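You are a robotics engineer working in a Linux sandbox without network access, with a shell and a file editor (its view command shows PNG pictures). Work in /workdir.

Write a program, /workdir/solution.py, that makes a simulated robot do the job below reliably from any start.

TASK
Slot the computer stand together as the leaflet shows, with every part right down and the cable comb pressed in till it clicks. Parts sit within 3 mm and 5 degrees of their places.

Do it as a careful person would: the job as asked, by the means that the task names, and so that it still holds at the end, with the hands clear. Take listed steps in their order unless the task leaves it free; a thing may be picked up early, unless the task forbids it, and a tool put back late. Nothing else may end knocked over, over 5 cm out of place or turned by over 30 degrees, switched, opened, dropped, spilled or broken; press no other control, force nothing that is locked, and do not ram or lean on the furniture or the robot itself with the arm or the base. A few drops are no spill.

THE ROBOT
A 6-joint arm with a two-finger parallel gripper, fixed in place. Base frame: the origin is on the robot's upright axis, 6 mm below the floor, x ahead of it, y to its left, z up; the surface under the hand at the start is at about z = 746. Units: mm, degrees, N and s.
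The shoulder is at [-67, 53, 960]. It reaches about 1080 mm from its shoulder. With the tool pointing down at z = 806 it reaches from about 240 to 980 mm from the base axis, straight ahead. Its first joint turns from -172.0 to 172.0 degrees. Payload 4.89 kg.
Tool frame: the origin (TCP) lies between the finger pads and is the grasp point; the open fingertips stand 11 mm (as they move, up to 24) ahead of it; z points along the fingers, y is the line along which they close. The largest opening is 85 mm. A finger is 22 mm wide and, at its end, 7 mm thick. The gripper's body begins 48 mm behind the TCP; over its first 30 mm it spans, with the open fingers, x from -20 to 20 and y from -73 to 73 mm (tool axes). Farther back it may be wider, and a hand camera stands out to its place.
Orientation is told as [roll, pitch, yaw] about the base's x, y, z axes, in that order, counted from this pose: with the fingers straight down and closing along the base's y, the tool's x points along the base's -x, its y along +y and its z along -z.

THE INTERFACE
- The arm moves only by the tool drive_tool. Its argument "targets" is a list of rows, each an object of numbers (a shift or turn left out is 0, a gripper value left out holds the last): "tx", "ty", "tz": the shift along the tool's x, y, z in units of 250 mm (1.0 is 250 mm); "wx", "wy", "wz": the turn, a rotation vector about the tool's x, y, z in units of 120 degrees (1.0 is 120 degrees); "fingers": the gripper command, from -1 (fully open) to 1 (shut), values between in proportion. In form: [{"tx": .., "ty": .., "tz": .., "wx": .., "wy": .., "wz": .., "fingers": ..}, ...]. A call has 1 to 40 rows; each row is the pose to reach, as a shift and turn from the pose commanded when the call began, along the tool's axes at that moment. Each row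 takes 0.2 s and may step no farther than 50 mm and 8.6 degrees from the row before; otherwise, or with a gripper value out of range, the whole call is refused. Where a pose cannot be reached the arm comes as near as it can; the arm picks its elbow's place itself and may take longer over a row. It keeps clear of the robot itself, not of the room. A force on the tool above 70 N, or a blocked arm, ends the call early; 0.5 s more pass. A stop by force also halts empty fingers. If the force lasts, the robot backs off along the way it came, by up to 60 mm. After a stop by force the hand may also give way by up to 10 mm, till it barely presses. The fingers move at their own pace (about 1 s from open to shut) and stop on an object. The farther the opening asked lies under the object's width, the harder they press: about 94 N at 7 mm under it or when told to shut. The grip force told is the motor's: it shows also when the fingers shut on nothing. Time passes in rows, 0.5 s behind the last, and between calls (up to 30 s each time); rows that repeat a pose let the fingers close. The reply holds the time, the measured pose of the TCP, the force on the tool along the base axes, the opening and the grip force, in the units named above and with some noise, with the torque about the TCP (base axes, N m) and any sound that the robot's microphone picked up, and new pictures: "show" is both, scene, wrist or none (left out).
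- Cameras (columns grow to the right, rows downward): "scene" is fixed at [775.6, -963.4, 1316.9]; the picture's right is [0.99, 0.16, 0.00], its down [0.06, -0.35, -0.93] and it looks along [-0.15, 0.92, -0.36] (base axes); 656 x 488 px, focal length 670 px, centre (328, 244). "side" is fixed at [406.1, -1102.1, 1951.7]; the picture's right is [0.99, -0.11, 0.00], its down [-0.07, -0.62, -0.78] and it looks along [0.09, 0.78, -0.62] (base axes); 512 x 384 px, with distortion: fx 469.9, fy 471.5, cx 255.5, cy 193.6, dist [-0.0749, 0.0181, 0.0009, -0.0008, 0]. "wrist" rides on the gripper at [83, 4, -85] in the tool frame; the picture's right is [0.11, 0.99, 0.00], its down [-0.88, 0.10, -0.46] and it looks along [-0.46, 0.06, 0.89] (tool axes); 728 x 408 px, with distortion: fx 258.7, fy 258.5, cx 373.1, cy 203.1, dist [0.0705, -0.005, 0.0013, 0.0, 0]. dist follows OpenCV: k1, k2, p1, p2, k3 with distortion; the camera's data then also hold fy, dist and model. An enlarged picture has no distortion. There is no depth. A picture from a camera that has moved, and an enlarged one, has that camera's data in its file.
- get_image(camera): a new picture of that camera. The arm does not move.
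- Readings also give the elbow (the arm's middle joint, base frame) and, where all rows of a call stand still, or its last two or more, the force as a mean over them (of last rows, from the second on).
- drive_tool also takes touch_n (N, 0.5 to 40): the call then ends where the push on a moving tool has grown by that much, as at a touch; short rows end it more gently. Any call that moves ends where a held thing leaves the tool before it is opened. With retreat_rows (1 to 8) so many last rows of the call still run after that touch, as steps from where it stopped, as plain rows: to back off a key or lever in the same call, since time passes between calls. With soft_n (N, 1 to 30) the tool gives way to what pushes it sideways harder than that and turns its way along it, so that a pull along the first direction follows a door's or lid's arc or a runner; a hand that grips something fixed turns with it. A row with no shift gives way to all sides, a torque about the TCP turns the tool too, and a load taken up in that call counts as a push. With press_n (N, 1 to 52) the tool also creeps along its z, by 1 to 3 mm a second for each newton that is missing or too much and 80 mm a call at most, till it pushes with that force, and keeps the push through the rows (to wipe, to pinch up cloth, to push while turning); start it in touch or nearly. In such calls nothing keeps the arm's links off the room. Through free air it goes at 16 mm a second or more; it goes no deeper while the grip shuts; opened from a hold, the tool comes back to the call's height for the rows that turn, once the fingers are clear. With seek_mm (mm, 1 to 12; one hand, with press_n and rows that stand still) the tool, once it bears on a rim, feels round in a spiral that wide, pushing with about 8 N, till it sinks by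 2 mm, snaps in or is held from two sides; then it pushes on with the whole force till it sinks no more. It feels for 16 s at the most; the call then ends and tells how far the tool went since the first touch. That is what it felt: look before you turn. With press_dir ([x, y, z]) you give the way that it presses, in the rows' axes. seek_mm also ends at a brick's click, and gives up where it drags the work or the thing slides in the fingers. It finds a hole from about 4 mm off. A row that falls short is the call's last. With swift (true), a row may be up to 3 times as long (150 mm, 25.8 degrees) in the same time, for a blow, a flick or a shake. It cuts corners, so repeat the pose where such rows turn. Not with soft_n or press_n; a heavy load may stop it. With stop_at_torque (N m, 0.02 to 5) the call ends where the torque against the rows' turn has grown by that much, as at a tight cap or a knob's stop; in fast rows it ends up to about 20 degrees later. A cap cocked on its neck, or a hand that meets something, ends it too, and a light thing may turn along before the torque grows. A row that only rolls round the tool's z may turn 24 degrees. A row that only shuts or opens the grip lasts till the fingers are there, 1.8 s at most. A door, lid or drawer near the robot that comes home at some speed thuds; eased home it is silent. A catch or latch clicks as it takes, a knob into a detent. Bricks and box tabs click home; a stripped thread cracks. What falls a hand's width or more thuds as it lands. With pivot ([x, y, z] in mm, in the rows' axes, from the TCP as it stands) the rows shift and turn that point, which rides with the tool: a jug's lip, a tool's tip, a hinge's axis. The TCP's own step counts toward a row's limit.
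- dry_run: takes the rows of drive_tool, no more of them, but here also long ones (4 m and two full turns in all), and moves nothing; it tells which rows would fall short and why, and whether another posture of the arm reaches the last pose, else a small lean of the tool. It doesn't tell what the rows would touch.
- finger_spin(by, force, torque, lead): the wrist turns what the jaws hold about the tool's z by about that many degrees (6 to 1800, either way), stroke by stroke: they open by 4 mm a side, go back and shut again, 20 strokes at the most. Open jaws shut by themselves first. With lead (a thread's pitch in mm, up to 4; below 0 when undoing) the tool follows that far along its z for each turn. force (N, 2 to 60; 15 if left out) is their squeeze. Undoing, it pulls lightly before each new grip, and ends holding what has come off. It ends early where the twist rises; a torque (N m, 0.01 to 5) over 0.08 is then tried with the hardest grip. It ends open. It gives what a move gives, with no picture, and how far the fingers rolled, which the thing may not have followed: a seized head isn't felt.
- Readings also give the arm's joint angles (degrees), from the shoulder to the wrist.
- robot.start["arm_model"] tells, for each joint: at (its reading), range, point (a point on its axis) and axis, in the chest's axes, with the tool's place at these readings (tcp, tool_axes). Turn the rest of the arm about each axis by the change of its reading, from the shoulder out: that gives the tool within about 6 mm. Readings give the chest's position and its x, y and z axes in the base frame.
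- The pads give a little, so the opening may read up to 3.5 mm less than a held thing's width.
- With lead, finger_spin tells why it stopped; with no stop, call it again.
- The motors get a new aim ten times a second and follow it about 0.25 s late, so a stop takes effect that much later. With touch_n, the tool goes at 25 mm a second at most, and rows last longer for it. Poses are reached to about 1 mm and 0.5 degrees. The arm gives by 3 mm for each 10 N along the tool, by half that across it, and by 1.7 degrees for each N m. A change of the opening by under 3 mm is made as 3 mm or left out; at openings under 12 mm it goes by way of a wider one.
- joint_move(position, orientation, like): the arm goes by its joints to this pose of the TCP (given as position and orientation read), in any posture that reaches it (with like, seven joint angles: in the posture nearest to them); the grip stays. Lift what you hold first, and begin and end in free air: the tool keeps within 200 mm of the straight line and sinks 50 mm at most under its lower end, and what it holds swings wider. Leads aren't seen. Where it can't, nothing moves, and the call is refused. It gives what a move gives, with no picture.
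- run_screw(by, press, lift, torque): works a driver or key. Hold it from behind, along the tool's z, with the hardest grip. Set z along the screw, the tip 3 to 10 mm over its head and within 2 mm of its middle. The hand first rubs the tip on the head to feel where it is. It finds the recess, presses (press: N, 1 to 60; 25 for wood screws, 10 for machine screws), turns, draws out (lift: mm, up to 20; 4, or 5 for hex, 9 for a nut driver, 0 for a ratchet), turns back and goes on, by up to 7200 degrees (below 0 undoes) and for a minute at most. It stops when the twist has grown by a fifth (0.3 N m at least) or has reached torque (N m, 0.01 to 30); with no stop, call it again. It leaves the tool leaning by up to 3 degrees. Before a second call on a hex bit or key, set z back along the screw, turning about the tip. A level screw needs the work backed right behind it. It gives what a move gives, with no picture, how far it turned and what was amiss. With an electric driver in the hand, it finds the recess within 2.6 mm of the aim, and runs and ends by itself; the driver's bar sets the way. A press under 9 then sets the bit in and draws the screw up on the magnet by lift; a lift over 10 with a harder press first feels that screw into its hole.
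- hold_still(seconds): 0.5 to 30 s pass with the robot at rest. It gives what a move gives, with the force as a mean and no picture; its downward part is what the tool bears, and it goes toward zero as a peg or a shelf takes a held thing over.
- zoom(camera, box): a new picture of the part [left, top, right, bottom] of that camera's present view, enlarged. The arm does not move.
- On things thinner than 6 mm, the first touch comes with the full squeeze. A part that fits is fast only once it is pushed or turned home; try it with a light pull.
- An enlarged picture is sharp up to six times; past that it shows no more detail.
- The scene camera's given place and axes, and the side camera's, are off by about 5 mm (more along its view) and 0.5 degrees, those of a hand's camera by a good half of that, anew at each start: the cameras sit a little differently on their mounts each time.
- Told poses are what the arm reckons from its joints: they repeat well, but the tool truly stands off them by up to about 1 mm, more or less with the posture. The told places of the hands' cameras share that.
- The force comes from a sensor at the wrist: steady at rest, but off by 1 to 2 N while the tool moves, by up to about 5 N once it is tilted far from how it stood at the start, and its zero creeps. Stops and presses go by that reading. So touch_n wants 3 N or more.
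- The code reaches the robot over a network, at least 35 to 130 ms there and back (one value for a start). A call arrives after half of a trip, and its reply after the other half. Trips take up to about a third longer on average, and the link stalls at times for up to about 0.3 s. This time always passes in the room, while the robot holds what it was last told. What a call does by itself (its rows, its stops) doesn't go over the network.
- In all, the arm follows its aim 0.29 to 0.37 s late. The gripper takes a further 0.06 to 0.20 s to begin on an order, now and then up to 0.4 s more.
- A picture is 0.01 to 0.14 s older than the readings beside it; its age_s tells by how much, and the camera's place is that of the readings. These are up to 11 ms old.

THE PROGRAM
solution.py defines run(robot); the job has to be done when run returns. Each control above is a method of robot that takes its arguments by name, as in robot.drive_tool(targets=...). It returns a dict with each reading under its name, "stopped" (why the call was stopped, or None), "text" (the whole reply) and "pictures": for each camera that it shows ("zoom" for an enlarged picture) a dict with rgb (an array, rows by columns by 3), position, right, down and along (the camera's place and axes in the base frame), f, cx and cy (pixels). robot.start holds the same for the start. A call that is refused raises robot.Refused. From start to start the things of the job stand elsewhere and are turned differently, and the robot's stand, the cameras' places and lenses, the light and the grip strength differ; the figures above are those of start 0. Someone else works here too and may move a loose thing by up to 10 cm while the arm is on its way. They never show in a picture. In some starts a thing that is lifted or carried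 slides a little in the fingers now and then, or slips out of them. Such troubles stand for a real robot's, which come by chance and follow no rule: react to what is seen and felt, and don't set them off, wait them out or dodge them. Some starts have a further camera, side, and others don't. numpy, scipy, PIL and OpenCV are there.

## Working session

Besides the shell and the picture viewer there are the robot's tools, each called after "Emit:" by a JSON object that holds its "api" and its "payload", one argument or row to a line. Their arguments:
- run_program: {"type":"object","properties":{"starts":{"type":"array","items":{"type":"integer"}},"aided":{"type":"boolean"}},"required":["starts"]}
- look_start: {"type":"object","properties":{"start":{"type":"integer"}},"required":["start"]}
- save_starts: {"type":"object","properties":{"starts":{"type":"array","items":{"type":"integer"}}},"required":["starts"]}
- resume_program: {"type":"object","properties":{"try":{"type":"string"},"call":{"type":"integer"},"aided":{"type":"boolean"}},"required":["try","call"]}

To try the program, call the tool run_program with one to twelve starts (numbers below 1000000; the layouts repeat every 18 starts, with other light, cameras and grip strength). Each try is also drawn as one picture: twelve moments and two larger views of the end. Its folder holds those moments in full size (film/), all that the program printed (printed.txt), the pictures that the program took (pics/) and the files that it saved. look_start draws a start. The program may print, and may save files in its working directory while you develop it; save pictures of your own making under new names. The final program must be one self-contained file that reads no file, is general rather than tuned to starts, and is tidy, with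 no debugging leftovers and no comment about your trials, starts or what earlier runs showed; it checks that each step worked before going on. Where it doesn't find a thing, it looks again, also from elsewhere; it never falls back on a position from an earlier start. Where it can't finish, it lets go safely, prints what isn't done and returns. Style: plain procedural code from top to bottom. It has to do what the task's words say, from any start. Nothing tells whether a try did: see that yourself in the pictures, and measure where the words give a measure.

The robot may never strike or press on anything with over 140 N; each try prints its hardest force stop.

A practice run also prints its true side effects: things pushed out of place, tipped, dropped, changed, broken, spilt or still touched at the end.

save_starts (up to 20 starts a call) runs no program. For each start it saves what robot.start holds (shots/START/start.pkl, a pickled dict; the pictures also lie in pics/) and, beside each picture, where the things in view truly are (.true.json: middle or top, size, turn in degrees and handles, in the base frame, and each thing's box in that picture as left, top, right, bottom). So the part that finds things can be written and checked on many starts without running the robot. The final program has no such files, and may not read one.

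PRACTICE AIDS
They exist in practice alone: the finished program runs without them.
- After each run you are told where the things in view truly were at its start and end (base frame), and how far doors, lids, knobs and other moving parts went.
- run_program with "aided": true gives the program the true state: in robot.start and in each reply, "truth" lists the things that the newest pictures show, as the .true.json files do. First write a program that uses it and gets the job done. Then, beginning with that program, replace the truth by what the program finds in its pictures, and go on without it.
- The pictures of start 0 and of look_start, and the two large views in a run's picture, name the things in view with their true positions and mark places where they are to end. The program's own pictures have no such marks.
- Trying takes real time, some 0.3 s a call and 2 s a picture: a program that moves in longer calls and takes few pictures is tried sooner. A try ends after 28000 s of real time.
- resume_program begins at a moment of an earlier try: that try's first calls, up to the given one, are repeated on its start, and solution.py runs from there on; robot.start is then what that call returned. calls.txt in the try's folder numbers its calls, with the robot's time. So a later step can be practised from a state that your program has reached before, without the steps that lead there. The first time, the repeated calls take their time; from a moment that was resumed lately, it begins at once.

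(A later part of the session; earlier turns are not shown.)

```bash
cd /workdir && cat src/30_find.py src/40_move.py
```

```text
# ---------------------------------------------------------------- searching pictures for a thing

DIRECTIONS = 12
OUTLOOKS = unit(np.array([way for way in product(range(-3, 4), repeat=3) if max(np.abs(way)) == 3]))


def edge_maps(rgb, grain, gain=125):
    """For each direction, where the picture has an edge that runs that way."""
    level = np.log(rgb + 15 + 10 * grain)
    dx, dy = (cv2.Sobel(level, cv2.CV_32F, k, 1 - k, scale=gain) for k in (1, 0))
    edges = cv2.Canny(dx.astype(np.int16), dy.astype(np.int16), 22, 40, L2gradient=True) > 0
    rise = np.arctan2(2 * np.sum(dx * dy, axis=2), np.sum(dx * dx - dy * dy, axis=2)) / 2
    return np.uint8([edges & (np.abs(np.cos(rise - k * np.pi / DIRECTIONS)) < 0.27) for k in range(DIRECTIONS)])


def silhouette(view, things):
    """The pixels on and just around these things."""
    mask = np.zeros_like(view.filled)
    for thing in things:
        for hull in thing.shape.hulls:
            pixels, local, _ = project(view, to_room(thing, hull.points))
            if local[:, 2].max() > 20:
                outline = cv2.convexHull(pixels.astype(np.int32))
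                cv2.drawContours(cv2.fillConvexPoly(mask, outline, 1), [outline], 0, 1, 7)
    return mask > 0


def sight_of(view, colour):
    """What a view shows of things not yet known: how much of their colour each pixel has, and for each
    direction the pixels to the nearest edge that runs that way (-1 where nothing is seen).

    Edges of known things do not count, nor does what an earlier view from the same place showed already.
    """
    edges, shade, known = edge_maps(view.rgb, view.grain), tint(view, colour), np.zeros_like(view.filled)
    for thing in others(W.held):
        shown = edges_in_sight(thing, eye_of(view)[:3, 3], others(thing))
        (a, _, there), (b, _, _) = (project(view, to_room(thing, (thing.shape.points + side * thing.shape.span)[shown]))
                                    for side in (-0.6, 0.6))
        cv2.polylines(known, list(np.int32(np.stack([a, b], axis=1)[there] + 0.5)), False, 1, 2)
    edges[:, known > 0] = 0
    if view.earlier:
        ground = apply(view.hand.T, list(product((-200, 50), (-200, 200), [view.hand.T[2, 3] - W.table])))
        warp = cv2.getPerspectiveTransform(*(np.float32(project(each, ground)[0]) for each in (view.earlier, view)))
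        old = cv2.warpPerspective(view.earlier.rgb, warp, known.shape[::-1], borderMode=cv2.BORDER_REPLICATE)
        edges[np.array([cv2.dilate(each, np.ones((3, 3))) for each in edge_maps(old, view.grain, 190)]) > 0] = 0
        ratio = np.log((view.rgb + 20) / (old + 20))
        ratio -= np.median(ratio[::4, ::4], axis=(0, 1))
        light = ratio.mean(2)
        change = 12 * norm(ratio - light[..., None]) + 5 * np.maximum(light, -0.2 - light).clip(0) - 0.4
        shade = cv2.erode(change, np.ones((3, 3))).clip(0, 1) * shade
    seen = (view.filled > 0) & ~silhouette(view, [view.hand])
    distances = [np.where(seen, cv2.distanceTransform(1 - each, cv2.DIST_L2, 3), -1) for each in edges]
    return view, shade, np.array(distances, np.float16)


def tint(view, colour):
    """How much of this colour each pixel has; about 0 where there is none, and 1 or more on the thing."""
    level = np.percentile(view.rgb[::4, ::4], 40 if colour == 'white' else 70)
    r, g, b = np.log((view.rgb + 8) / (level + 8)).transpose(2, 0, 1)
    if colour == 'wood':
        return (5 * (r - b - 0.1)).clip(0, 1)
    if colour == 'white':
        return (2 * np.minimum(r, b)).clip(0, 3)
    if colour == 'orange':
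        return (2 * (1.4 * r - b - 0.65)).clip(0, 3)
    if colour == 'teal':
        return (2.5 * (g - r - 0.2)).clip(0, 3)
    return (-1.5 * (np.maximum(np.maximum(r, g), b) + 0.2)).clip(0, 3)


def rests_of(model):
    """The poses in which a model lies still on the plane z = 0, with its middle over the origin."""
    planes = np.unique(ConvexHull(np.concatenate([h.points for h in model.hulls])).equations.round(5), axis=0)
    centre = np.average([hull.points.mean(0) for hull in model.hulls], 0, [h.volume for h in model.hulls])
    rests = []
    for *down, offset in planes:
        T = pose(z=-offset, roll=heading((-down[2], -down[1])), pitch=np.degrees(np.arcsin(down[0])))
        ring = apply(T, centre) * [1, 1, 0] + np.array(list(product((-2, 2), (-2, 2), [0])))
        if gap_to([planes], apply(inv(T), ring)).max() < 0.01:
            rests.append(pose(*-apply(T, model.middle)[:2]) @ T)
    return rests


def coarse_scores(model, turns, middles, floors, sights, tolerance, count):
    """How well the model's edges and colour show at each pose: scaled axes, middle and height of its floor."""
    chosen = np.flatnonzero(~model.hole | (model is SHAPES['foot']))
    chosen = chosen[np.linspace(0, len(chosen) - 1, count).astype(int)]
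    offsets, along = model.points[chosen] - model.middle, model.along[chosen]
    above = turns[:, 2] @ offsets.T > (floors - middles[:, 2] - 2)[:, None]
    total, contrast, weight = np.zeros((3, len(middles)))
    blockers = [thing for thing in others(W.held) if not is_plate(thing)]
    for view, colour, distances in sights:
        eye, lens, centre = eye_of(view), np.float32(view.K.diagonal()[:2]), np.float32(view.K[:2, 2])
        local = np.float32(apply(inv(eye), middles))
        there = np.all(np.abs(local[:, :2]) < local[:, 2:] * centre / lens + 0.7 * model.radius, axis=1)
        there[there] = ~hidden(middles[there], eye[:3, 3], blockers, 0)
        axes, local = np.float32(eye[:3, :3].T @ turns[there]).swapaxes(1, 2), local[there, None]
        spokes, runs = np.float32(offsets) @ axes, np.float32(along) @ axes
        depth = np.maximum((local + spokes)[..., 2:], 20)
        slopes = (local + spokes)[..., :2] / depth
        runs, spokes = (lens * (way[..., :2] - slopes * way[..., 2:]) / depth for way in (runs, spokes))
        pixels = slopes * lens + centre
        direction = np.rint(np.arctan2(runs[..., 1], runs[..., 0]) * (DIRECTIONS / np.pi)).astype(int)
        distance = distances[(direction % DIRECTIONS, *pixel_index(view, pixels))]
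        toward = -np.sum(axes * local, axis=2)
        front1, front2 = (toward @ face[chosen].T > np.sum(offsets * face[chosen], axis=1)
                          for face in (model.face1, model.face2))
        shown = (front1 ^ front2 if model.rounded else front1 | front2) & (distance >= 0) & above[there]
        shown &= ~model.covered[:, chosen][np.argmax(toward @ OUTLOOKS.T, axis=1)]
        near = shown * np.minimum(1, 12 * model.radius / norm(local)) ** 2
        total[there] += np.sum(near / (1 + (distance / (0.7 + tolerance * lens[0] / depth[..., 0])) ** 2), axis=1)
        weight[there] += near.sum(1)
        if model.colour != 'wood':
            inner, outer = (colour[pixel_index(view, pixels + part * spokes / model.radius ** 0.5)]
                            for part in (-1.7, 1.7))
            contrast[there] += np.sum(near * (inner - outer), axis=1)
    weight += 0.1 * count
    return total / weight * (np.tanh(1.5 * contrast / weight) if model.colour != 'wood' else 1)


def lies_of(kind, any_face=False):
    """The ways a thing may lie: its pose on what bears it, and the height of that over the table."""
    rests = rests_of(SHAPES[kind])
    if any_face:
        rests = [T for T in rests if apply(T, SHAPES[kind].middle)[2] < 25 or lean_of(T) < 1]
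        rests = [T for T in rests if kind == 'cheek' or min(T[2, :2]) > -0.01]
        heights = {'rail': (4, 17, 35, 60, 85, 110), 'cheek': (0, 17, 35)}
        lies = list(product(rests, heights.get(kind, (0, BOARD_HEIGHT, RACK_HEIGHT))))
    else:
        heights = {'foot': [0], 'rack': [0], 'leaflet': [0], 'cheek': [], 'rail': [BOARD_HEIGHT]}
        lies = list(product([pose(z=-SHAPES[kind].skin[:, 2].min())], heights.get(kind, [0, RACK_HEIGHT])))
    return lies + [(pose(), RACK_HEIGHT)] * (kind in ('cheek', 'stop', 'pad'))


def plate_gaps(places):
    """How far each place is, seen from above, outside the foot and the rack."""
    gaps = np.full(len(places), 1000.0)
    for thing in W.things:
        if is_plate(thing):
            local = np.abs(to_model(thing, places)) - thing.shape.skin.max(0)
            gaps = np.minimum(gaps, local[:, :2].max(1))
    return gaps


def seeds_for(kind, sights, grid, lies, anywhere):
    """Rows of a middle, a lie and the colour seen there, where the thing could be."""
    model, seeds = SHAPES[kind], []
    heights = np.array([apply(T, model.middle)[2] + support for T, support in lies]) * W.scale
    for level in np.unique(np.round(heights / 8)):
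        places, total, weight = grid + [0, 0, 8 * level], 0.25 * (kind == 'leaflet'), 0.3
        for view, colour, distances in sights:
            pixels, _, there = project(view, places)
            there &= distances[(0, *pixel_index(view, pixels))] >= 0
            total, weight = total + there * colour[pixel_index(view, pixels)].clip(0, 1.5), weight + there
        share = total / weight
        likely = np.flatnonzero(share > 0.25)
        for thing in others(W.held):
            likely = likely[gap_to(thing.shape.solids, to_model(thing, places[likely])) > -4]
        for lie in np.flatnonzero(np.round(heights / 8) == level):
            outward = 1 if lies[lie][1] == RACK_HEIGHT else -1
            borne = likely[(outward * plate_gaps(places[likely]) < 5) | anywhere]
            seeds.append(np.c_[grid[borne] + [0, 0, heights[lie]], [lie] * len(borne), share[borne]])
    return np.concatenate(seeds)


def overlaps(guess):
    """Whether a guess lies in the table or in a known thing of its kind."""
    model = guess.shape
    core = to_room(guess, model.middle + 0.6 * (model.skin - model.middle))
    return clearance(core, [thing for thing in others(guess) if thing.kind == guess.kind]) < -1


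def search(kind, views, centre, radius, count, any_face=False, any_scale=False, apart=25.0):
    """The likeliest poses for a thing of this kind within the radius, as things with a score and a scale."""
    model, lies, random = SHAPES[kind], lies_of(kind, any_face), W.random
    step, alone = min(max(model.radius / 20, 4), radius / 8), thing_at(kind, pose())
    model.covered = np.array([hidden(to_room(alone, model.points), 1000 * way, [alone], -1) for way in OUTLOOKS])
    sights = [sight_of(view, model.colour) for view in views]
    grid = np.array(list(product(*[np.arange(-radius, radius, step)] * 2, [0.0])))
    grid = grid[norm(grid) < radius] + [*centre[:2], W.table]
    seeds = seeds_for(kind, sights, grid[in_zone(grid)], lies, any_face) if views else []
    if not len(seeds):
        return []
    size = min(100000 if any_scale or any_face else 60000, int(len(seeds) * model.radius / 2))
    seeds = random.choice(seeds, size, p=seeds[:, 4] ** 3 / np.sum(seeds[:, 4] ** 3))
    scales = (0.88, 1.12) if any_scale else (W.scale, W.scale)
    # A guess: its middle, yaw, scale, lie and tilt. The best of each neighbourhood breeds the next round.
    propped = any_face and model.radius > 50
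    tilts = random.normal(size=(size, 2)) * propped * np.minimum(seeds[:, 2:3] - W.table, 60) / 3
    guesses = np.c_[seeds[:, :3], random.uniform(0, 360, size), random.uniform(*scales, size), seeds[:, 3], tilts]
    spread = step * np.array([1, 1, 1 if any_scale or propped else 0.1, 70 / model.radius, 0.005, 0,
                              0.7 * propped, 0.7 * propped])
    for part, points, cells in ((1, 40, 600), (0.7, 80, 200), (0.5, 120, 80), (0.3, 160, 40), (0.2, 160, 40)):
        guesses[:, 4] = guesses[:, 4].clip(*scales)
        turns = Rotation.from_euler('zxy', guesses[:, [3, 6, 7]], degrees=True).as_matrix()
        turns = turns @ np.array([T[:3, :3] for T, _ in lies])[guesses[:, 5].astype(int)]
        floors = W.table + W.scale * np.array([-99 if propped else support or -99 for _, support in lies])[guesses[:, 5].astype(int)]
        scores = np.concatenate([
            coarse_scores(model, turns[some] * guesses[some, 4, None, None], guesses[some, :3], floors[some],
                          sights, part * step, points)
            for some in np.array_split(np.arange(len(guesses)), len(guesses) // 2000 + 1)])
        order = np.argsort(-scores)
        cell = np.round(guesses[order][:, [0, 1, 3, 5]] / [3 * step, 3 * step, 30, 1])
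        kept = order[np.sort(np.unique(cell, axis=0, return_index=True)[1])[:cells]]
        best, children = guesses[kept], np.repeat(guesses[kept], int(300 / cells ** 0.5), axis=0)
        guesses = np.r_[best, children + random.normal(size=children.shape) * spread * part * 0.7]
    found = []
    for guess, turn, score in zip(best, turns[kept], scores[kept]):
        thing = thing_at(kind, pose(*guess[:3] - guess[4] * turn @ model.middle))
        thing.T[:3, :3], thing.guess, thing.score = turn, guess, score
        if not any(norm(other.guess[:2] - guess[:2]) < apart if apart else other.guess[5] == guess[5]
                   and abs(wrap(2 * (other.guess[3] - guess[3]))) < 40 for other in found) and not overlaps(thing):
            found.append(thing)
    return found[:count]


# ---------------------------------------------------------------- moving

def take_readings(reply):
    W.tool = pose(*reply['position'], *reply['orientation']) @ FINGERS_DOWN
    W.opening, W.force = reply['gripper_width'], np.array(reply['wrist_force'])
    for line in reply['text'].splitlines():
        if line.startswith('heard'):
            W.sounds += re.findall('snap|click|pop', line)
    return reply


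def begin(robot):
    start, arm = robot.start, robot.start['arm_model']
    W.robot, W.things, W.spots, W.sounds, W.survey = robot, [], [], [], []
    W.foot = W.zone = W.held = W.grip = W.lost_at = None
    W.scale, W.table, W.room, W.random = 1.0, 742.0, 85.0, np.random.default_rng(0)
    W.camera_error = {camera: np.eye(4) for camera in start['pictures']}
    take_readings(start)
    W.aim, W.tare = W.tool, W.force
    W.mount = inv(W.tool) @ told_pose(start['pictures']['wrist'])
    joints, axes = np.array(arm['point']), np.array(arm['axis'])
    W.shoulder = joints[0] + start['chest position']
    W.arm_length = sum(norm(np.cross(joints[k + 1] - joints[k], axes[1])) for k in (2, 3))
    W.side_step = (joints[6] - joints[0]) @ axes[1]
    W.link_length = abs((joints[6] - joints[5]) @ axes[5])
    W.hand_length = (arm['tcp'] - joints[5]) @ axes[6]


def posture(T):
    """For a pose of the tool: the first and last joints' angles, the arm's stretch, the wrist's housings."""
    wrist = T[:3, 3] - W.hand_length * T[:3, 2] - W.shoulder
    first = np.arctan2(wrist[1], wrist[0]) - np.arcsin(min(W.side_step / norm(wrist[:2]), 1))
    sideways = np.array([-np.sin(first), np.cos(first), 0])
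    knuckle = wrist - W.link_length * unit(np.cross(T[:3, 2], sideways))
    return SimpleNamespace(first=np.degrees(first), last=heading(sideways @ T[:3, 1::-1]),
                           stretch=norm(knuckle - W.side_step * sideways),
                           housings=W.shoulder + [knuckle, knuckle - W.side_step * sideways])


def in_reach(T):
    """Whether the arm can take this pose with its wrist over the work area."""
    arm = posture(T)
    return (200 < arm.stretch < W.arm_length - 6 and abs(arm.last) < 170
            and in_zone(apply(T, (0, 0, -W.hand_length)), near=1000))


def clearance(points, obstacles, floor=True):
    """The least gap between these points and the obstacles or the table, up to 40 mm."""
    least = min(40.0, points[:, 2].min() - W.table) if floor else 40.0
    for thing in obstacles:
        near = points[norm(points - middle_of(thing)) < thing.shape.radius + 50]
        if len(near):
            doubt = 8 * (thing.kind == 'leaflet')
            least = min(least, gap_to(thing.shape.solids, to_model(thing, near)).min() - doubt)
    return least


def hand_points(T, opening):
    """Points on the hand and the wrist."""
    ball = 60 * unit(np.array(list(product((-1, 0, 1), repeat=3))))
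    return np.concatenate([apply(T, hand_at(T, opening).shape.skin), *(posture(T).housings[:, None] + ball)])


def loaded_points(T, opening):
    """Points on the hand, the wrist and what the hand holds."""
    load = [apply(T @ W.grip, W.held.shape.skin * W.scale)] if W.held else []
    return np.concatenate([hand_points(T, opening), *load])


def in_zone(places, near=380):
    """Whether places lie over the work area, which stretches to the left and right of the foot."""
    if W.zone is None:
        return np.ones(np.shape(places)[:-1], bool)
    ahead, aside, _ = apply(inv(W.zone), places).T
    return np.maximum(ahead / 380, -ahead / near) ** 4 + (aside / 560) ** 4 < 1


def is_free(T, gap=20.0):
    """Whether the hand can go to this pose with room to spare."""
    points = loaded_points(T, W.opening)
    return in_reach(T) and points[:, 2].min() > W.table + 60 and clearance(points, others(W.held)) > gap


def way_out(points, obstacles, directions=(), gap=1.2):
    """The shortest shift, along one of these directions, after which the points can rise freely; or None."""
    points = points[points[:, 2] < W.table + 150]
    column = np.arange(12, 125, 14)[:, None, None] * [0, 0, 1]
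    directions = list(directions) or [np.zeros(3)]
    for distance in range(0, 160, 8):
        for way in directions:
            if all(clearance(points + distance * way + up, obstacles, floor=False) > gap for up in column):
                return distance * way
        directions = [way for way in directions
                      if way.any() and clearance(points + (distance + 8) * way, obstacles, floor=False) > gap]


def yaw_of(T):
    """The tool's turn about the vertical, apart from its lean."""
    R = (T @ FINGERS_DOWN)[:3, :3]
    return heading((R[0, 0] + R[1, 1], R[1, 0] - R[0, 1]))


def way_between(A, B, stride):
    """Poses along the straight way from A to B, within reach, turning the way round that the wrist allows."""
    turn, a, b = wrap(yaw_of(B) - yaw_of(A)), posture(A), posture(B)
    turn += 360 * round((wrap(b.first - a.first) - b.last + a.last - turn) / 360)
    start, end = (step_between(np.eye(4), T @ FINGERS_DOWN @ pose(yaw=-yaw_of(T))) for T in (A, B))
    count = int(max(norm((end - start)[:3]) / stride, abs(turn) / 7.5 + norm((end - start)[3:]) / 5)) + 1
    way = []
    for part in np.arange(1, count + 1) / count:
        T = from_step(start + part * (end - start)) @ pose(yaw=yaw_of(A) + part * turn) @ FINGERS_DOWN
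        beyond = posture(T).stretch - max(W.arm_length - 6, a.stretch, b.stretch)
        within = min(420, norm(A[:2, 3]), norm(B[:2, 3])) - norm(T[:2, 3]) - 1
        T[:2, 3] += (max(within, 0) - 1.1 * max(beyond, 0)) * unit(T[:2, 3] - W.shoulder[:2])
        way += [T] if max(beyond, within) <= 0 else [between((way or [A])[-1], T), T]
    return way


def between(A, B):
    return A @ from_step(step_between(A, B) / 2)


def drive(way, opening=None, **options):
    """Send poses as rows; gives why they were stopped. Rows count from W.aim, the pose last commanded."""
    for first in range(0, len(way), 20):
        chunk = way[first:first + 20]
        steps = [step_between(W.aim, T) / np.repeat([250, 120], 3) for T in chunk]
        rows = [dict(zip(('tx', 'ty', 'tz', 'wx', 'wy', 'wz'), step.tolist())) for step in steps]
        if opening is not None:
            rows[0]['fingers'] = float(np.clip(1 - opening / 42.5, -1, 1))
        reply = take_readings(W.robot.drive_tool(targets=rows, **options))
        W.aim = W.tool if 'out of reach' in reply['text'] else chunk[-1]
        stopped = reply['stopped'] or ('out of reach' if norm(step_between(W.aim, chunk[-1])) > 4 else None)
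        if stopped:
            on_line = 'touch_n' in options and 'line' in stopped
            W.aim = raised(W.aim, W.tool[2, 3] - W.aim[2, 3]) if on_line else W.tool
        if W.held:
            W.held.T = W.tool @ W.grip
            if 'left the tool' in (stopped or '') or W.opening < 4:
                lose(W.held)
                raise Setback('it slipped out of the fingers')
        if stopped:
            return stopped


def move(*stations, stride=30.0, opening=None, **options):
    """Go through the stations in straight lines."""
    way = [T for A, B in zip((W.aim,) + stations, stations) for T in way_between(A, B, stride)]
    return drive(way, opening, **options)


def set_fingers(opening):
    drive([W.aim], opening)


def travel(goal, opening=None):
    """Go up, across and down to the goal, high enough for the hand and its load to clear all things."""
    stations, apart = [goal], step_between(W.aim, goal)
    if norm(goal[:2, 3] - W.aim[:2, 3]) > 8 or norm(apart[3:]) > 5:
        for height in min(W.aim[2, 3], goal[2, 3]) + np.arange(0, 400, 15):
            ends = [raised(T, max(0, height - T[2, 3])) for T in (W.aim, goal)]
            swept = np.concatenate([loaded_points(T, max(W.opening, opening or 0))[k % 3::3]
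                                    for k, T in enumerate([ends[0]] + way_between(*ends, 15.0))])
            if swept[:, 2].min() > W.table + 65 and clearance(swept, others(W.held)) > 18:
                break
        for T in ends:
            T[:2, 3] -= 1.2 * max(posture(T).stretch - W.arm_length + 4, 0) * unit(T[:2, 3] - W.shoulder[:2])
        stations = [ends[0], ends[0], ends[1], ends[1], goal]
    play = np.repeat([0.65, 0.35], 3)
    for way in (stations, [goal]):
        stopped = move(*way, goal, goal, opening=opening)
        W.aim, W.tare = W.tool @ from_step(step_between(W.tool, W.aim).clip(-play, play)), W.force
        if stopped or norm(W.tool[:3, 3] - goal[:3, 3]) < 1.5:
            break
    if stopped or norm(W.tool[:3, 3] - goal[:3, 3]) > 5:
        raise Setback('the arm was stopped on its way')


def viewpoint(target, distance, yaw, slant=15.0, roll=0.0, pitch=0.0):
    """The tool's pose that has the target at this distance from the camera, slant degrees off its z."""
    T = pose(*target, roll, pitch, yaw) @ FINGERS_DOWN
    back = distance * np.array([np.sin(np.radians(slant)), 0, -np.cos(np.radians(slant))])
    return T @ pose(*(back - W.mount[:3, 3]))
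```

```bash
cd /workdir && cat src/50_look.py
```

```text
# ---------------------------------------------------------------- finding the things

def wide_views(poses):
    """A whole picture from each pose, or from a free place higher up and nearer to the robot."""
    views = []
    for T in poses:
        for back in range(0, 200, 20):
            station = pose(*-back * unit(T[:2, 3]), 0.6 * back) @ T
            if is_free(station, 30):
                travel(station, None if W.held else 85)
                views.append(wide_view())
                break
    return views


def ring(radius, height, bearings, turn=0.0):
    return [pose(yaw=bearing) @ pose(radius, 0, W.table + height, yaw=turn) @ FINGERS_DOWN
            for bearing in bearings]


def poses_around(place, distance):
    place = [*place[:2], W.table]
    return [viewpoint(place, distance, heading(place) + turn, 22) for turn in (-110, 0, 110)]


def look_at(thing, opening=None, distance=None):
    """Enlarged pictures of a thing from two sides from which it is in plain sight, side by side."""
    middle, large = middle_of(thing), is_large(thing)
    points = to_room(thing, thing.shape.skin[::7])
    points = points[points[:, 2] >= middle[2]]
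    outward = pose(*middle, yaw=heading(middle))
    options = []
    for turn, (slant, side), lean in product(range(-150, 181, 30), ((5, 50), (24, 0), (5, -50)), (0, 15, 30, 42)):
        T = viewpoint(middle, distance or (230 if large else 200), yaw_of(W.aim) + turn, slant) @ pose(y=side)
        T = outward @ pose(pitch=-lean) @ inv(outward) @ T
        if in_reach(T):
            eye = (T @ W.mount)[:3, 3]
            cost = abs(turn) / 150 + abs(posture(T).last) / 300 + lean / 30
            ray = unit((eye - middle) @ thing.T[:3, :3] * [0.3 if thing.kind == 'rail' else 1, 1, 1])
            options.append((cost + 5 * hidden(points, eye, others(thing), 0).mean(), T, ray))
    views, rays = [], []
    for _, T, ray in sorted(options, key=lambda option: option[0]):
        if len(rays) < 2 and all(ray @ other < 0.94 for other in rays) and is_free(T):
            travel(T, opening)
            views.append(close_views(thing, 2 if large else 1) + ([wide_view()] if thing.base else []))
            rays.append(ray)
    return views


def best_fit(guesses, views, reach, **freedom):
    """Of several guesses at one thing, the one that matches best once it is fitted."""
    for guess in guesses:
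        fit(guess, views, level_freedom(guess, **freedom), reach)
    return max(guesses, key=lambda guess: guess.match + 0.3 * guess.score, default=None)


def foot_among(guesses, views):
    """The guess whose slots and socket show that it is the foot, turned the right way round."""
    feet = []
    for guess, turn in product(guesses, (0, 180)):
        foot, W.scale = thing_at('foot', guess.T @ pose(yaw=turn)), guess.guess[4]
        fit(foot, views, level_freedom(foot), 10, scale_freedom=0 if W.foot else 0.05)
        feet.append((foot.match * foot.holes, foot, W.scale))
    merit, foot, W.scale = max(feet, key=lambda entry: entry[0], default=(0, None, W.scale))
    return foot if merit > 0.06 else None


def find_foot():
    """Find the foot and the leaflet from high above the place that the scene camera looks at."""
    scene = make_view(W.robot.start['pictures']['scene'], 'scene')
    eye, ray = scene.told[:3, 3], scene.told[:3, 2]
    spot, views = eye + ray * (W.table - eye[2]) / ray[2], []
    for radius, height, turns in ((660, 390, (5, -15, -35)), (560, 340, (-55, -25, -5, 20))):
        views += wide_views(ring(radius, height, heading(spot) + np.array(turns)))
        foot = foot_among(search('foot', views, spot, 650, 4, any_scale=True), views)
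        if foot:
            W.foot, W.things, W.table = foot, [foot], foot.T[2, 3] - FOOT_HEIGHT * W.scale
            guesses = search('leaflet', views + [scene], foot.T[:3, 3], 600, 3)
            W.zone = pose(*foot.T[:3, 3], yaw=heading(foot.T[:3, 3]))
            guesses = [guess for guess in guesses if guess.score > max(0.25, 0.8 * guesses[0].score)]
            W.things += [best_fit(guesses, views, 20, rise=0)] if guesses else []
            return
    raise Setback('the foot was not found')


def calibrate():
    """Fit the foot, the kit's scale and the hand camera's seat together, to pictures from many sides."""
    place, views = W.foot.T[:3, 3], []
    for distance, turn, roll, pitch in ((300, 0, 0, 0), (240, -80, 0, 0), (240, 70, 0, 0),
                                        (240, 0, 20, 12), (240, 0, -20, -12), (170, 0, 0, 0)):
        T = viewpoint(place, distance, heading(place) + turn, 18, roll, pitch)
        T = next((T for T in (pose(*-back * unit(place[:2])) @ T for back in (0, 40, 80)) if is_free(T)), None)
        if T is not None:
            travel(T)
            views += close_views(W.foot, 2)
    for reach in (10, 5, 2):
        fit(W.foot, views, level_freedom(W.foot), reach, (4, 0.5), 0.05)
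    if W.foot.match < 0.45:
        raise Setback('the foot could not be measured')
    W.table = W.foot.T[2, 3] - FOOT_HEIGHT * W.scale


def move_stand(old):
    """Take the parts that are in place along with the foot, which stood at the old pose."""
    for thing in W.things:
        if thing.seat is not None:
            thing.T = W.foot.T @ inv(old) @ thing.T


def fit_foot(views):
    """Follow a small shift of the foot; tells whether it is still about where it was."""
    old = W.foot.T
    if fit(W.foot, views, level_freedom(W.foot, rise=0.1), 7) < 0.45:
        W.foot.T = old
    move_stand(old)
    return W.foot.match >= 0.45


def find_foot_again():
    old, known = W.foot.T, W.things
    for distance in (340, 420):
        views = wide_views(poses_around(old[:3, 3], distance))
        W.things = [thing for thing in others(W.foot) if thing.seat is None]
        foot = foot_among(search('foot', views, old[:3, 3], 220, 4), views)
        W.things = known
        if foot:
            W.foot.T = foot.T
            move_stand(old)
            if fit_foot(sum(look_at(W.foot, distance=290), [])):
                return
            old = W.foot.T
    raise Setback('the foot was lost')


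def likeliest(kind, views, centre, radius, any_face):
    """Guesses at things of this kind that are not yet known, the best first."""
    guesses = search(kind, views, centre, radius, KIT[kind] + 3, any_face)
    if SHAPES[kind].colour != 'wood':
        return [guess for guess in guesses if guess.score > max(0.12, 0.5 * guesses[0].score)][:4]
    best_fit(guesses, views, 6, rise=5 if any_face else 0.3, tip=5 * any_face)
    guesses = [guess for guess in guesses if guess.score + guess.match / 3 > 0.5]
    return sorted(guesses, key=lambda guess: -guess.score - guess.match / 3 - guess.ends / 2 * (kind == 'rail'))[:4]


def survey(turn=0.0):
    """Pictures of all the table that is in reach."""
    bearing = heading(W.foot.T[:3, 3])
    return wide_views(ring(510, 270, bearing + np.linspace(-32, 34, 4), turn)
                      + ring(790, 270, bearing + np.linspace(32, -32, 6), turn))


def take_stock():
    views = W.survey = survey()
    for thing in others(W.foot):
        thing.T[2, 3] = W.table
        fit(thing, views, level_freedom(thing, rise=0), 12)
    for kind in KIT:
        for guess in likeliest(kind, views, W.foot.T[:3, 3], 700, False):
            if len(loose_parts(kind)) < KIT[kind] and not overlaps(guess):
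                W.things.append(guess)
    # The pictures are kept, with the parts painted out, to tell later what has changed.
    for view in views:
        view.rgb[silhouette(view, [thing for thing in W.things if thing.kind in HOLDS])] = 255, 0, 255
    # Between the large things there is surely table. The rails lie on a board.
    outline = ConvexHull(np.concatenate([to_room(thing, thing.shape.points)[:, :2]
                                         for thing in W.things if is_large(thing)]))
    grid = np.array(list(product(*map(np.arange, outline.min_bound, outline.max_bound, (25, 25)), [W.table])))
    W.spots = grid[gap_to([outline.equations], grid[:, :2]) < -30]
    for rail in loose_parts('rail'):
        W.spots[np.all(np.abs(to_model(rail, W.spots)) < (130, 60, 99), axis=1), 2] = W.table + BOARD_HEIGHT


def loose_parts(kind):
    return [thing for thing in W.things if thing.kind == kind and not thing.base]


def lose(part):
    """Strike a part that is no longer where it was thought to be, and remember that place."""
    W.things, W.lost_at = others(part), middle_of(part)
    W.held = None if W.held is part else W.held


def levelled(thing):
    """A copy of the thing, with the axis that is nearest to the vertical set upright."""
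    up = thing.T[2, :3]
    axis = np.sign(up) * (np.abs(up) == np.abs(up).max())
    return turned(thing, np.degrees(np.arccos(min(axis @ up, 1))) * unit(np.cross(axis, up)))


def measure(part):
    """Look closely at a loose part, to see exactly how it lies; tells whether it is there."""
    views, large = sum(look_at(part, 50), []), is_large(part)
    known, W.things = W.things, others(part)
    if large:
        shifts = range(-30, 31, 10) if part.kind == 'rail' else [0]
        guesses = [thing_at(part.kind, part.T @ pose(x=shift)) for shift in shifts]
    else:
        guesses = search(part.kind, views, middle_of(part), 25, 8, True, apart=0)
        guesses = [guess for guess in guesses if guess.score > 0.15]
    for guess in guesses:
        tip = 3 * (np.abs(guess.T[2, :3]).max() < 0.9999)
        fit(guess, views, level_freedom(guess, rise=10 if large else 1, tip=tip * large), 7 if large else 3)
    if guesses:
        best = max(guesses, key=lambda guess: guess.evidence)
        for roll in range(0, 360, 90 if part.kind == 'rail' else 360):
            guesses.append(turned(best, (roll, 0, 0)))
            fit(guesses[-1], views, level_freedom(guesses[-1], tip=10), 6)
            guesses.append(levelled(guesses[-1]))
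            fit(guesses[-1], views, level_freedom(guesses[-1]), 4)
    guesses = [guess for guess in guesses if guess.match > 0.6 and guess.ends > 0.4 and not overlaps(guess)]
    W.things = known
    if guesses:
        vars(part).update(vars(max(guesses, key=lambda guess: guess.evidence)))
    return bool(guesses)


def second_views(place=None):
    """New pictures from where the first survey took its own: all, or those that show this place."""
    views = []
    for earlier in W.survey:
        _, local, there = project(earlier, np.zeros(3) if place is None else np.r_[place[:2], W.table])
        if place is None or there and norm(local) < 650:
            travel(earlier.hand.T, 85)
            views.append(wide_view())
            views[-1].earlier = earlier
    return views


def searches(place):
    """Ever wider searches for a lost part: pictures, with the middle and the radius of what they cover."""
    if place is not None:
        yield second_views(place), place, 240
        yield wide_views(poses_around(place, 330)), place, 240
    yield second_views(), W.zone[:3, 3], 700
    for turn in (70, -70):
        yield survey(turn), W.zone[:3, 3], 700


def confirm(guess, checked):
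    """Add a guess to the known things if a close look bears it out; no place is checked more than twice."""
    if sum(norm(middle_of(guess) - middle) < 15 for middle in checked) >= 2:
        return False
    checked.append(middle_of(guess))
    if not measure(guess):
        return False
    W.things.append(guess)
    return True


def is_complete(kind):
    return sum(thing.kind == kind for thing in W.things) >= KIT[kind]


def recover(kind):
    """Find the parts of this kind that have gone astray, and those that a falling one may have hit."""
    place, W.lost_at, checked = W.lost_at, None, []
    if place is not None:
        W.things = others(*[part for part in loose_parts(kind)
                            if norm((middle_of(part) - place)[:2]) < 1.3 * part.shape.radius])
    for views, centre, radius in searches(place):
        while any(confirm(guess, checked) for guess in likeliest(kind, views, centre, radius, True)):
            if is_complete(kind):
                return


def fetch(kind, plain):
    """Find and measure a loose part. The nearest to the foot comes first: it may be in the way."""
    for _ in range(4):
        if not is_complete(kind):
            recover(kind)
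        if not loose_parts(kind):
            break
        for part in sorted(loose_parts(kind), key=lambda part: (
                plain and part.holes > 0.35, norm(middle_of(part) - W.foot.T[:3, 3]))):
            if not measure(part):
                lose(part)
                break
            if not (plain and part.holes > 0.35):
                return part
        else:
            W.things = others(*loose_parts(kind))
    raise GiveUp('it was not found')
```

```bash
cd /workdir && cat src/60_hold.py
```

```text
# ---------------------------------------------------------------- taking hold

# Where the fingers can close on each part: the point between them, the roll and yaw that turn the
# closing line from the part's y, the width there, and a cost. A rail is held off its middle, so that
# the hand's camera sees its end.
HOLDS = {
    'comb': [((0, 0, 15), 0, 0, 18, 0), ((0, 0, 15), 0, 90, 32, 1)],
    'stop': [((0, 0, 18), 0, 0, 20, 0), ((0, 0, 18), 0, 90, 24, 0.3)],
    'pad': [((0, 0, 8.5), 0, 0, 20, 0), ((0, 0, 8.5), 0, 90, 32, 0.3)],
    'cheek': [((8, 0, 52), 0, 0, 9, 0), ((-25, 0, 48), 0, 0, 9, 1), ((0, 0, 15), 0, 0, 9, 3),
              ((-34, 0, 33), 90, 0, 66, 4), ((-88, 0, 23), 90, 0, 46, 8),
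              ((85.2, 0, 85.5), 0, 90, 13.6, 6), ((85.2, 0, 88), 0, 90, 13.6, 6.5)],
    'rail': [((x, 0, z), roll, 0, width, ((abs(x) - 45) / 30) ** 2) for x in (-117, -70, -45, 0, 45, 70, 117)
             for z, roll, width in ((-9, 0, 20), (-12, 90, 24))],
}


def grasps_of(part, twists=(0,)):
    """Ways to hold a part as it lies, the best first. G is the tool's pose in the part's axes.

    With a twist, the fingers close that many degrees askew of its faces.
    """
    grasps, sole = [], to_room(part, part.shape.skin)[:, 2].min()
    for (point, roll, yaw, width, cost), twist, tilt, flip in product(
            HOLDS[part.kind], twists, range(0, 360, 5), (0, 180)):
        G = from_step(np.r_[np.multiply(point, W.scale), twist * part.T[2, :3]]) @ pose(roll=roll, yaw=yaw)
        G = G @ pose(pitch=tilt) @ pose(yaw=flip) @ FINGERS_DOWN
        T, width = part.T @ G, width * W.scale
        if lean_of(T) < 113:
            continue
        blind = {'rail': point[0] * G[0, 0] <= 0, 'cheek': G[0, 0] > 0.5}.get(part.kind, False)
        cost += (180 - lean_of(T)) / 20 + 1.5 * blind + abs(twist) / 10
        cost -= 0.1 * point[0] * part.T[2, 0] * (part.kind == 'rail')
        deepest = (T[2, 3] - sole - 1.8 - 11 * abs(T[2, 0])) / -T[2, 2]
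        for depth, room in product({min(depth * W.scale, deepest) for depth in (6, 3, 0, -3, -6)}, (16, 8)):
            if depth > -10:
                grasps.append(SimpleNamespace(
                    cost=cost + (6 - depth) / 6 + (16 - room) / 10, G=G @ pose(z=depth - fingertip(width)),
                    width=width, opening=min(width + room + abs(twist) / 3, 85), twist=twist))
    return sorted(grasps, key=lambda grasp: grasp.cost)


def grips_well(part, grasp):
    """Whether both pads bear on enough of the part, and the open hand is clear of it."""
    heights = fingertip(grasp.width) - np.arange(0.5, 30)
    face = np.array(list(product(np.arange(-10.5, 11), [grasp.width / 2 - 1.5], heights)))
    solids, hand = part.shape.solids, hand_at(grasp.G, grasp.opening).shape.skin
    areas = [np.sum(gap_to(solids, apply(grasp.G, face * [1, side, 1]) / W.scale) < 0) for side in (1, -1)]
    return min(areas) >= 28 and gap_to(solids, apply(grasp.G, hand) / W.scale).min() > 0.8


def crowding(part, T, openings, support=None, slanting=False):
    """A cost for how near the hand comes to other things at this pose; infinite where it cannot go.

    It comes from straight above or, slanting, the last stretch along its fingers.
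    """
    if not (in_reach(T) and in_reach(raised(T, 60))):
        return np.inf
    points = np.concatenate([hand_points(T, opening) for opening in openings])
    if clearance(points, others(part)) < 1.0:
        return np.inf
    shift = way_out(points, others(part), [-T[:3, 2]] * slanting)
    if shift is None or not in_reach(pose(*shift) @ T):
        return np.inf
    beside = [thing for thing in others(part, support) if not is_plate(thing)]
    return max(0, 7 - clearance(points, beside, floor=False)) / 2.5 + norm(shift) / 20


def way_to_draw_out(part, T):
    """The shift that takes a part, held at this pose, from under what is over it; or None."""
    lengthwise = part.T[:3, 0]
    points = np.r_[to_room(part, part.shape.skin), hand_points(T, 20)]
    return way_out(points + (0, 0, 3), others(part), [-T[:3, 2], lengthwise, -lengthwise], gap=-1.5)


def taking_cost(part, grasp):
    T = part.T @ grasp.G
    cost = crowding(part, T, (grasp.width, grasp.opening), slanting=True)
    if cost == np.inf or not grips_well(part, grasp) or not part.base and way_to_draw_out(part, T) is None:
        return np.inf
    return cost


def plan(part, goals, steepest, support=None, twists=(0,)):
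    """The best grasp that takes the part from where it lies to one of the goals, with that goal's index."""
    if not goals:
        return None
    best, least, upward = None, np.inf, np.array([goal[2, :3] for goal in goals])
    # A part that cannot be set upright yet is best laid with its top slanting toward the robot.
    merits = np.array([lean_of(goal) / 4 + 4 * abs(goal[:2, 2] @ unit(goal[:2, 3]) + 0.75) for goal in goals])
    options = []
    for grasp in grasps_of(part, twists):
        leans = np.degrees(np.arccos(np.clip(-upward @ grasp.G[:3, 2], -1, 1)))
        options.append((grasp.cost + merits + np.where(leans < steepest, leans / 15, np.inf), grasp))
    patience = 1500
    for costs, grasp in sorted(options, key=lambda option: option[0].min()):
        if costs.min() >= least or patience < 0:
            break
        costs += taking_cost(part, grasp) + abs(posture(part.T @ grasp.G).last) / 700
        for index in np.argsort(costs, kind='stable')[:60]:
            if costs[index] < least:
                T, patience = goals[index] @ grasp.G, patience - 1
                cost = costs[index] + crowding(part, T, (grasp.width, grasp.opening), support)
                if cost + abs(posture(T).last) / 700 < least:
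                    least, best, grasp.index = cost + abs(posture(T).last) / 700, grasp, index
                    patience = min(patience, 100)
    return best


def still_there(part, freedom):
    """Fit the part to a new look from where the hand is; tells whether it shows."""
    fit(part, close_views(part, 2 if is_large(part) else 1), freedom, 4)
    return part.match > 0.5 and part.ends > 0.35


def close_on(part, grasp):
    """Lower the open fingers round the part, and shut them."""
    T = part.T @ grasp.G
    shift = way_out(hand_points(T, grasp.opening), others(part), [-T[:3, 2]], gap=0)
    before = T if shift is None else pose(*shift) @ T
    travel(raised(before, 30))
    move(before, T, stride=4, touch_n=5)
    if norm((W.tool - T)[:3, 3]) > 4:
        move(raised(before, 10), stride=4)
        raise Setback('the fingers met something on the way down')
    move(W.aim)
    set_fingers(0)
    if not grasp.width - 4 < W.opening < grasp.width + 2.5 and not (grasp.twist and W.opening > 9):
        set_fingers(grasp.opening)
        move(before, stride=4)
        raise Setback('the fingers did not close on it')


def pick(part, grasp):
    """Take the part in the planned way, and lift it off what bears it."""
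    T, W.room = part.T @ grasp.G, grasp.opening
    shift = way_out(hand_points(T, grasp.opening), others(part), [-T[:3, 2]])
    out = way_to_draw_out(part, T)
    travel(raised(pose(*shift) @ T, 45), grasp.opening)
    if not shift.any() and not still_there(part, level_freedom(part, 3, 0, 1)):
        raise Setback('it has moved')
    close_on(part, grasp)
    # The fingers centre and square the part; along their faces it stays as it lay.
    left = step_between(W.tool, part.T @ grasp.G) * [1, 0, 1, 0, 1, 0]
    grip = from_step(left) @ inv(grasp.G)
    part.T = W.tool @ grip
    if part.kind == 'rail' and not still_there(part, level_freedom(part, 3, 1, 1)):
        raise Setback('it has moved')
    W.held, W.grip = part, grip
    move(raised(W.aim, 3), raised(pose(*out) @ W.aim, 3), raised(pose(*out) @ W.aim, 16), stride=4)


def measure_grip(part, goal):
    """See how the part sits in the fingers: it may have slid down, or swung too far to reach its goal."""
    large, old = is_large(part), W.grip
    views = close_views(part, 2 if large else 1)
    squeezed = np.abs(W.grip[1, :3]) > 0.7
    freedom = np.r_[np.where(squeezed, 1, (4 * large, 4 * large, 6)), 3 * (large and squeezed[0]), 0, 1]
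    guesses = [thing_at(part.kind, raised(W.tool @ W.grip, -slide)) for slide in (0, 4, 8, 12, 16)]
    merits = [fit(guess, views, freedom, 3, blockers=others(part)) - 0.01 * k for k, guess in enumerate(guesses)]
    if max(merits) < 0.65:
        for swing, slide in product(range(-50, 51, 10), (0, 6)):
            pads = pose(z=fingertip(W.opening) - 8)
            guesses.append(thing_at(part.kind, raised(W.tool @ pads @ pose(pitch=swing) @ inv(pads) @ W.grip, -slide)))
            freedom = np.r_[np.where(squeezed, 1, 6), np.where(squeezed, 10, 1)]
            merits.append(fit(guesses[-1], views, freedom, 6, blockers=others(part)) - 0.1)
    if max(merits) > 0.5:
        part.T = guesses[np.argmax(merits)].T
        part.match, W.grip = max(merits), inv(W.tool) @ part.T
    if norm(step_between(old, W.grip)[3:]) > 5 and crowding(part, goal @ inv(W.grip), [W.room]) == np.inf:
        raise Setback('it has swung in the fingers')


def let_go():
    """Open the fingers a little and go up."""
    W.held = None
    set_fingers(max(W.room, W.opening))
    move(raised(W.aim, 15), stride=8)
    move(raised(W.aim, 45), stride=20)


def is_open(points, obstacles, gap):
    """Whether these points keep this gap from the obstacles, also as they come down from above."""
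    return clearance(points, obstacles, floor=False) > gap and way_out(points, obstacles, gap=gap) is not None


def resting_places(part):
    """Poses in which the part can be set down, at least as upright as it is, with room around it."""
    if part.kind == 'rail':
        rests = [pose(roll=roll) for roll in (0, 90, -90, 180)]
    else:
        rests = [T for T in rests_of(part.shape) if np.abs(T[2, int(is_large(part)):3]).max() > 0.99]
    spots, beside = np.array(W.spots), [thing for thing in others(part) if not is_plate(thing)]
    spots[plate_gaps(spots) < 0, 2] = W.table + FOOT_HEIGHT * W.scale
    nearest = KDTree(np.concatenate([[(0, 0, 0)]] + [to_room(thing, thing.shape.skin) for thing in beside])[:, :2])
    places = []
    for rest, yaw in product([T for T in rests if lean_of(T) < lean_of(part.T) + 25],
                             np.arange(0, 360, 24) + W.random.uniform(0, 24)):
        skin = apply(pose(yaw=yaw) @ rest, part.shape.skin * W.scale)
        shift = np.r_[-skin.mean(0)[:2], 3 - skin[:, 2].min()]
        outline = (skin + shift)[::len(skin) // 40] * [1, 1, 0]
        sole = spots[:, None] + outline * (0.8 if part.kind == 'cheek' and lean_of(rest) < 1 else 0.5)
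        steps = plate_gaps(sole.reshape(-1, 3)).reshape(sole.shape[:2])
        room = nearest.query((spots[:, None] + outline)[..., :2], distance_upper_bound=70)[0].min(1)
        even = (steps.max(1) < -12) | (steps.min(1) > 12)
        merit = np.where(even & (room > 10), np.minimum(room, 70) - np.abs(norm(spots[:, :2]) - 650) / 8, -np.inf)
        merit, chosen = merit + W.random.uniform(0, 15, len(spots)), []
        for spot in spots[np.argsort(-merit)[:np.sum(merit > -np.inf)]]:
            if len(chosen) < 3 and all(norm(spot - other) > 100 for other in chosen):
                chosen += [spot] if is_open(skin + shift + spot, others(part), 2) else []
        places += [pose(*spot + shift, yaw=yaw) @ rest for spot in chosen]
    return places


def roll_over(rail):
    """Tip a rail onto its next face, with the shut fingertips on its upper edge; tells whether there was room."""
    middle, options = middle_of(rail), []
    for side, x, yaw in product((0, 180), (0, 30, -30), (0, 180)):
        frame = pose(*middle, yaw=heading(rail.T[:3, 0]) + side)
        skin = apply(inv(frame), to_room(rail, rail.shape.skin))
        hinge, height = frame @ pose(x, skin[:, 1].max(), skin[:, 2].min()), np.ptp(skin[:, 2])
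        stages = [hinge @ pose(roll=-angle) for angle in range(0, 91, 10)]
        rolled = thing_at('rail', stages[-1] @ inv(hinge) @ rail.T)
        hand = pose(*-hinge[:3, 3]) @ hinge @ pose(0, 7, fingertip(0), yaw=yaw) @ FINGERS_DOWN
        way = [pose(*apply(stage, (0, -5, height))) @ hand for stage in stages[:8]]
        room = clearance(to_room(rolled, rail.shape.skin) + (0, 0, 3), others(rail), floor=False)
        cost = sum(crowding(rail, T, [0]) for T in way[::7]) + abs(posture(way[0]).last) / 200 + abs(x) / 30
        if room > 1 and cost < np.inf and lean_of(rolled.T) < lean_of(rail.T) - 80 and is_on_table(rolled):
            options.append((cost - min(room, 20) / 10, way, rolled.T))
    if not options or abs(height - 22 * W.scale) > 4:
        return False
    _, way, after = min(options, key=lambda option: option[0])
    travel(raised(way[0], 25), 0)
    move(raised(way[0], -4), stride=1.5, touch_n=4)
    sink = np.clip(W.tool[2, 3] - way[0][2, 3], -2, 2) - 1.5
    drive([raised(T, sink) for T in way for _ in range(2)])
    move(pose(*(way[-1] - way[0])[:2, 3], 30) @ way[-1], stride=6)
    rail.T = after
    return True


def is_on_table(part, margin=40):
    """Whether a part lies where there is known to be table."""
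    return norm((W.spots - middle_of(part))[:, :2]).min() < margin


def set_down(goal):
    """Lower the held part till it touches, and let it go."""
    travel(raised(goal @ inv(W.grip), 30))
    measure_grip(W.held, goal)
    T = goal @ inv(W.grip)
    travel(raised(T, 12))
    move(raised(T, -14), stride=1.5, touch_n=4)
    W.held = None
    set_fingers(W.opening + 6)
    move(W.aim @ pose(z=-25), stride=5)
    let_go()


def put_aside():
    """Set the held part down where there is room, or else on whatever is under it."""
    for place in sorted(resting_places(W.held), key=lambda T: round(T[2, :3] @ W.grip[2, :3], 1)):
        if crowding(W.held, place @ inv(W.grip), (W.opening, W.room)) < np.inf:
            return set_down(place)
    move(raised(W.aim, W.table - W.aim[2, 3]), stride=4, touch_n=4)
    lose(W.held)
    let_go()


def ways_to_push(part):
    """Shifts by which the part can slide over the table, those that give the fingers most room first."""
    skin, grasps, options = to_room(part, part.shape.skin), grasps_of(part), []
    hands = [hand_points(part.T @ grasp.G, grasp.opening) for grasp in grasps[::len(grasps) // 50 + 1]]
    beside = [thing for thing in others(part) if not is_plate(thing) or thing.T[2, 3] > skin[:, 2].min() + 5]
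    lengthwise = heading(part.T[:3, int(abs(part.T[2, 0]) > 0.7)])
    for yaw in range(0, 360, 90 if is_large(part) else 30):
        for distance in (12, 24, 36, 48, 60):
            shift = pose(yaw=lengthwise + yaw)[:3, 0] * distance
            now, then = (norm((W.spots - middle_of(part) - by)[:, :2]).min() for by in (0, shift))
            if clearance(skin + shift + (0, 0, 3), beside, floor=False) < -1.5 or then > max(now, 30):
                break
            room = sorted(min(10, clearance(hand[hand[:, 2] < W.table + 150] + shift, beside, floor=False))
                          for hand in hands)
            options.append((np.mean(room[-5:]) + np.mean(room) / 3 + W.random.uniform(0, 1), shift))
    return [shift for _, shift in sorted(options, key=lambda option: -option[0])]


def nudge(part):
    """With shut fingers, push a part that cannot be gripped to where it has more room."""
    skin, middle = to_room(part, part.shape.skin), middle_of(part)
    for shift in ways_to_push(part):
        way = unit(shift)
        behind = (middle - skin) @ way
        sole = skin[behind > behind.max() - 15, 2].min() if is_large(part) else skin[:, 2].min()
        for lean in np.linspace(0, 65, 120):
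            T = from_step(np.r_[middle, lean * unit(W.random.normal(size=2)), 0])
            T = T @ pose(yaw=heading(way) + 90 * W.random.integers(4) + lean * W.random.normal() / 3) @ FINGERS_DOWN
            tip = apply(T, list(product((-11, 11), (-7, 7), fingertip(0) - np.array([0, 12]))))
            T = pose(*-way[:2] * (behind.max() + 3 + np.max((tip - middle) @ way)), sole + 4 - tip[:, 2].min()) @ T
            end, points = pose(*shift + 3 * way) @ T, hand_points(T, 0)
            if (crowding(None, T, [0], slanting=True) < np.inf and in_reach(end)
                    and all(clearance(points + k * way, others(part)) > 1 for k in np.arange(3, norm(shift) + 4, 6))):
                before = pose(*way_out(points, W.things, [-T[:3, 2]])) @ T
                travel(raised(before, 30), 0)
                if not move(before, T, stride=4, touch_n=5):
                    move(end, stride=4, touch_n=5)
                    part.T = pose(*way * max(0, (W.tool - T)[:3, 3] @ way - 3)) @ part.T
                    move(T, stride=8)
                move(before, raised(before, 30), stride=8)
                return
    raise Setback('there is no way to take hold of it')


def turn_up(part):
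    """Lay a part down so that it is easier to put in."""
    if part.kind == 'rail' and roll_over(part):
        return
    places = resting_places(part)
    grasp = plan(part, places, 64)
    if not grasp and not is_large(part):
        grasp = plan(part, places, 64, twists=(12, -12, 24, -24, 36, -36))
    if not grasp:
        return nudge(part)
    pick(part, grasp)
    set_down(places[grasp.index])
```

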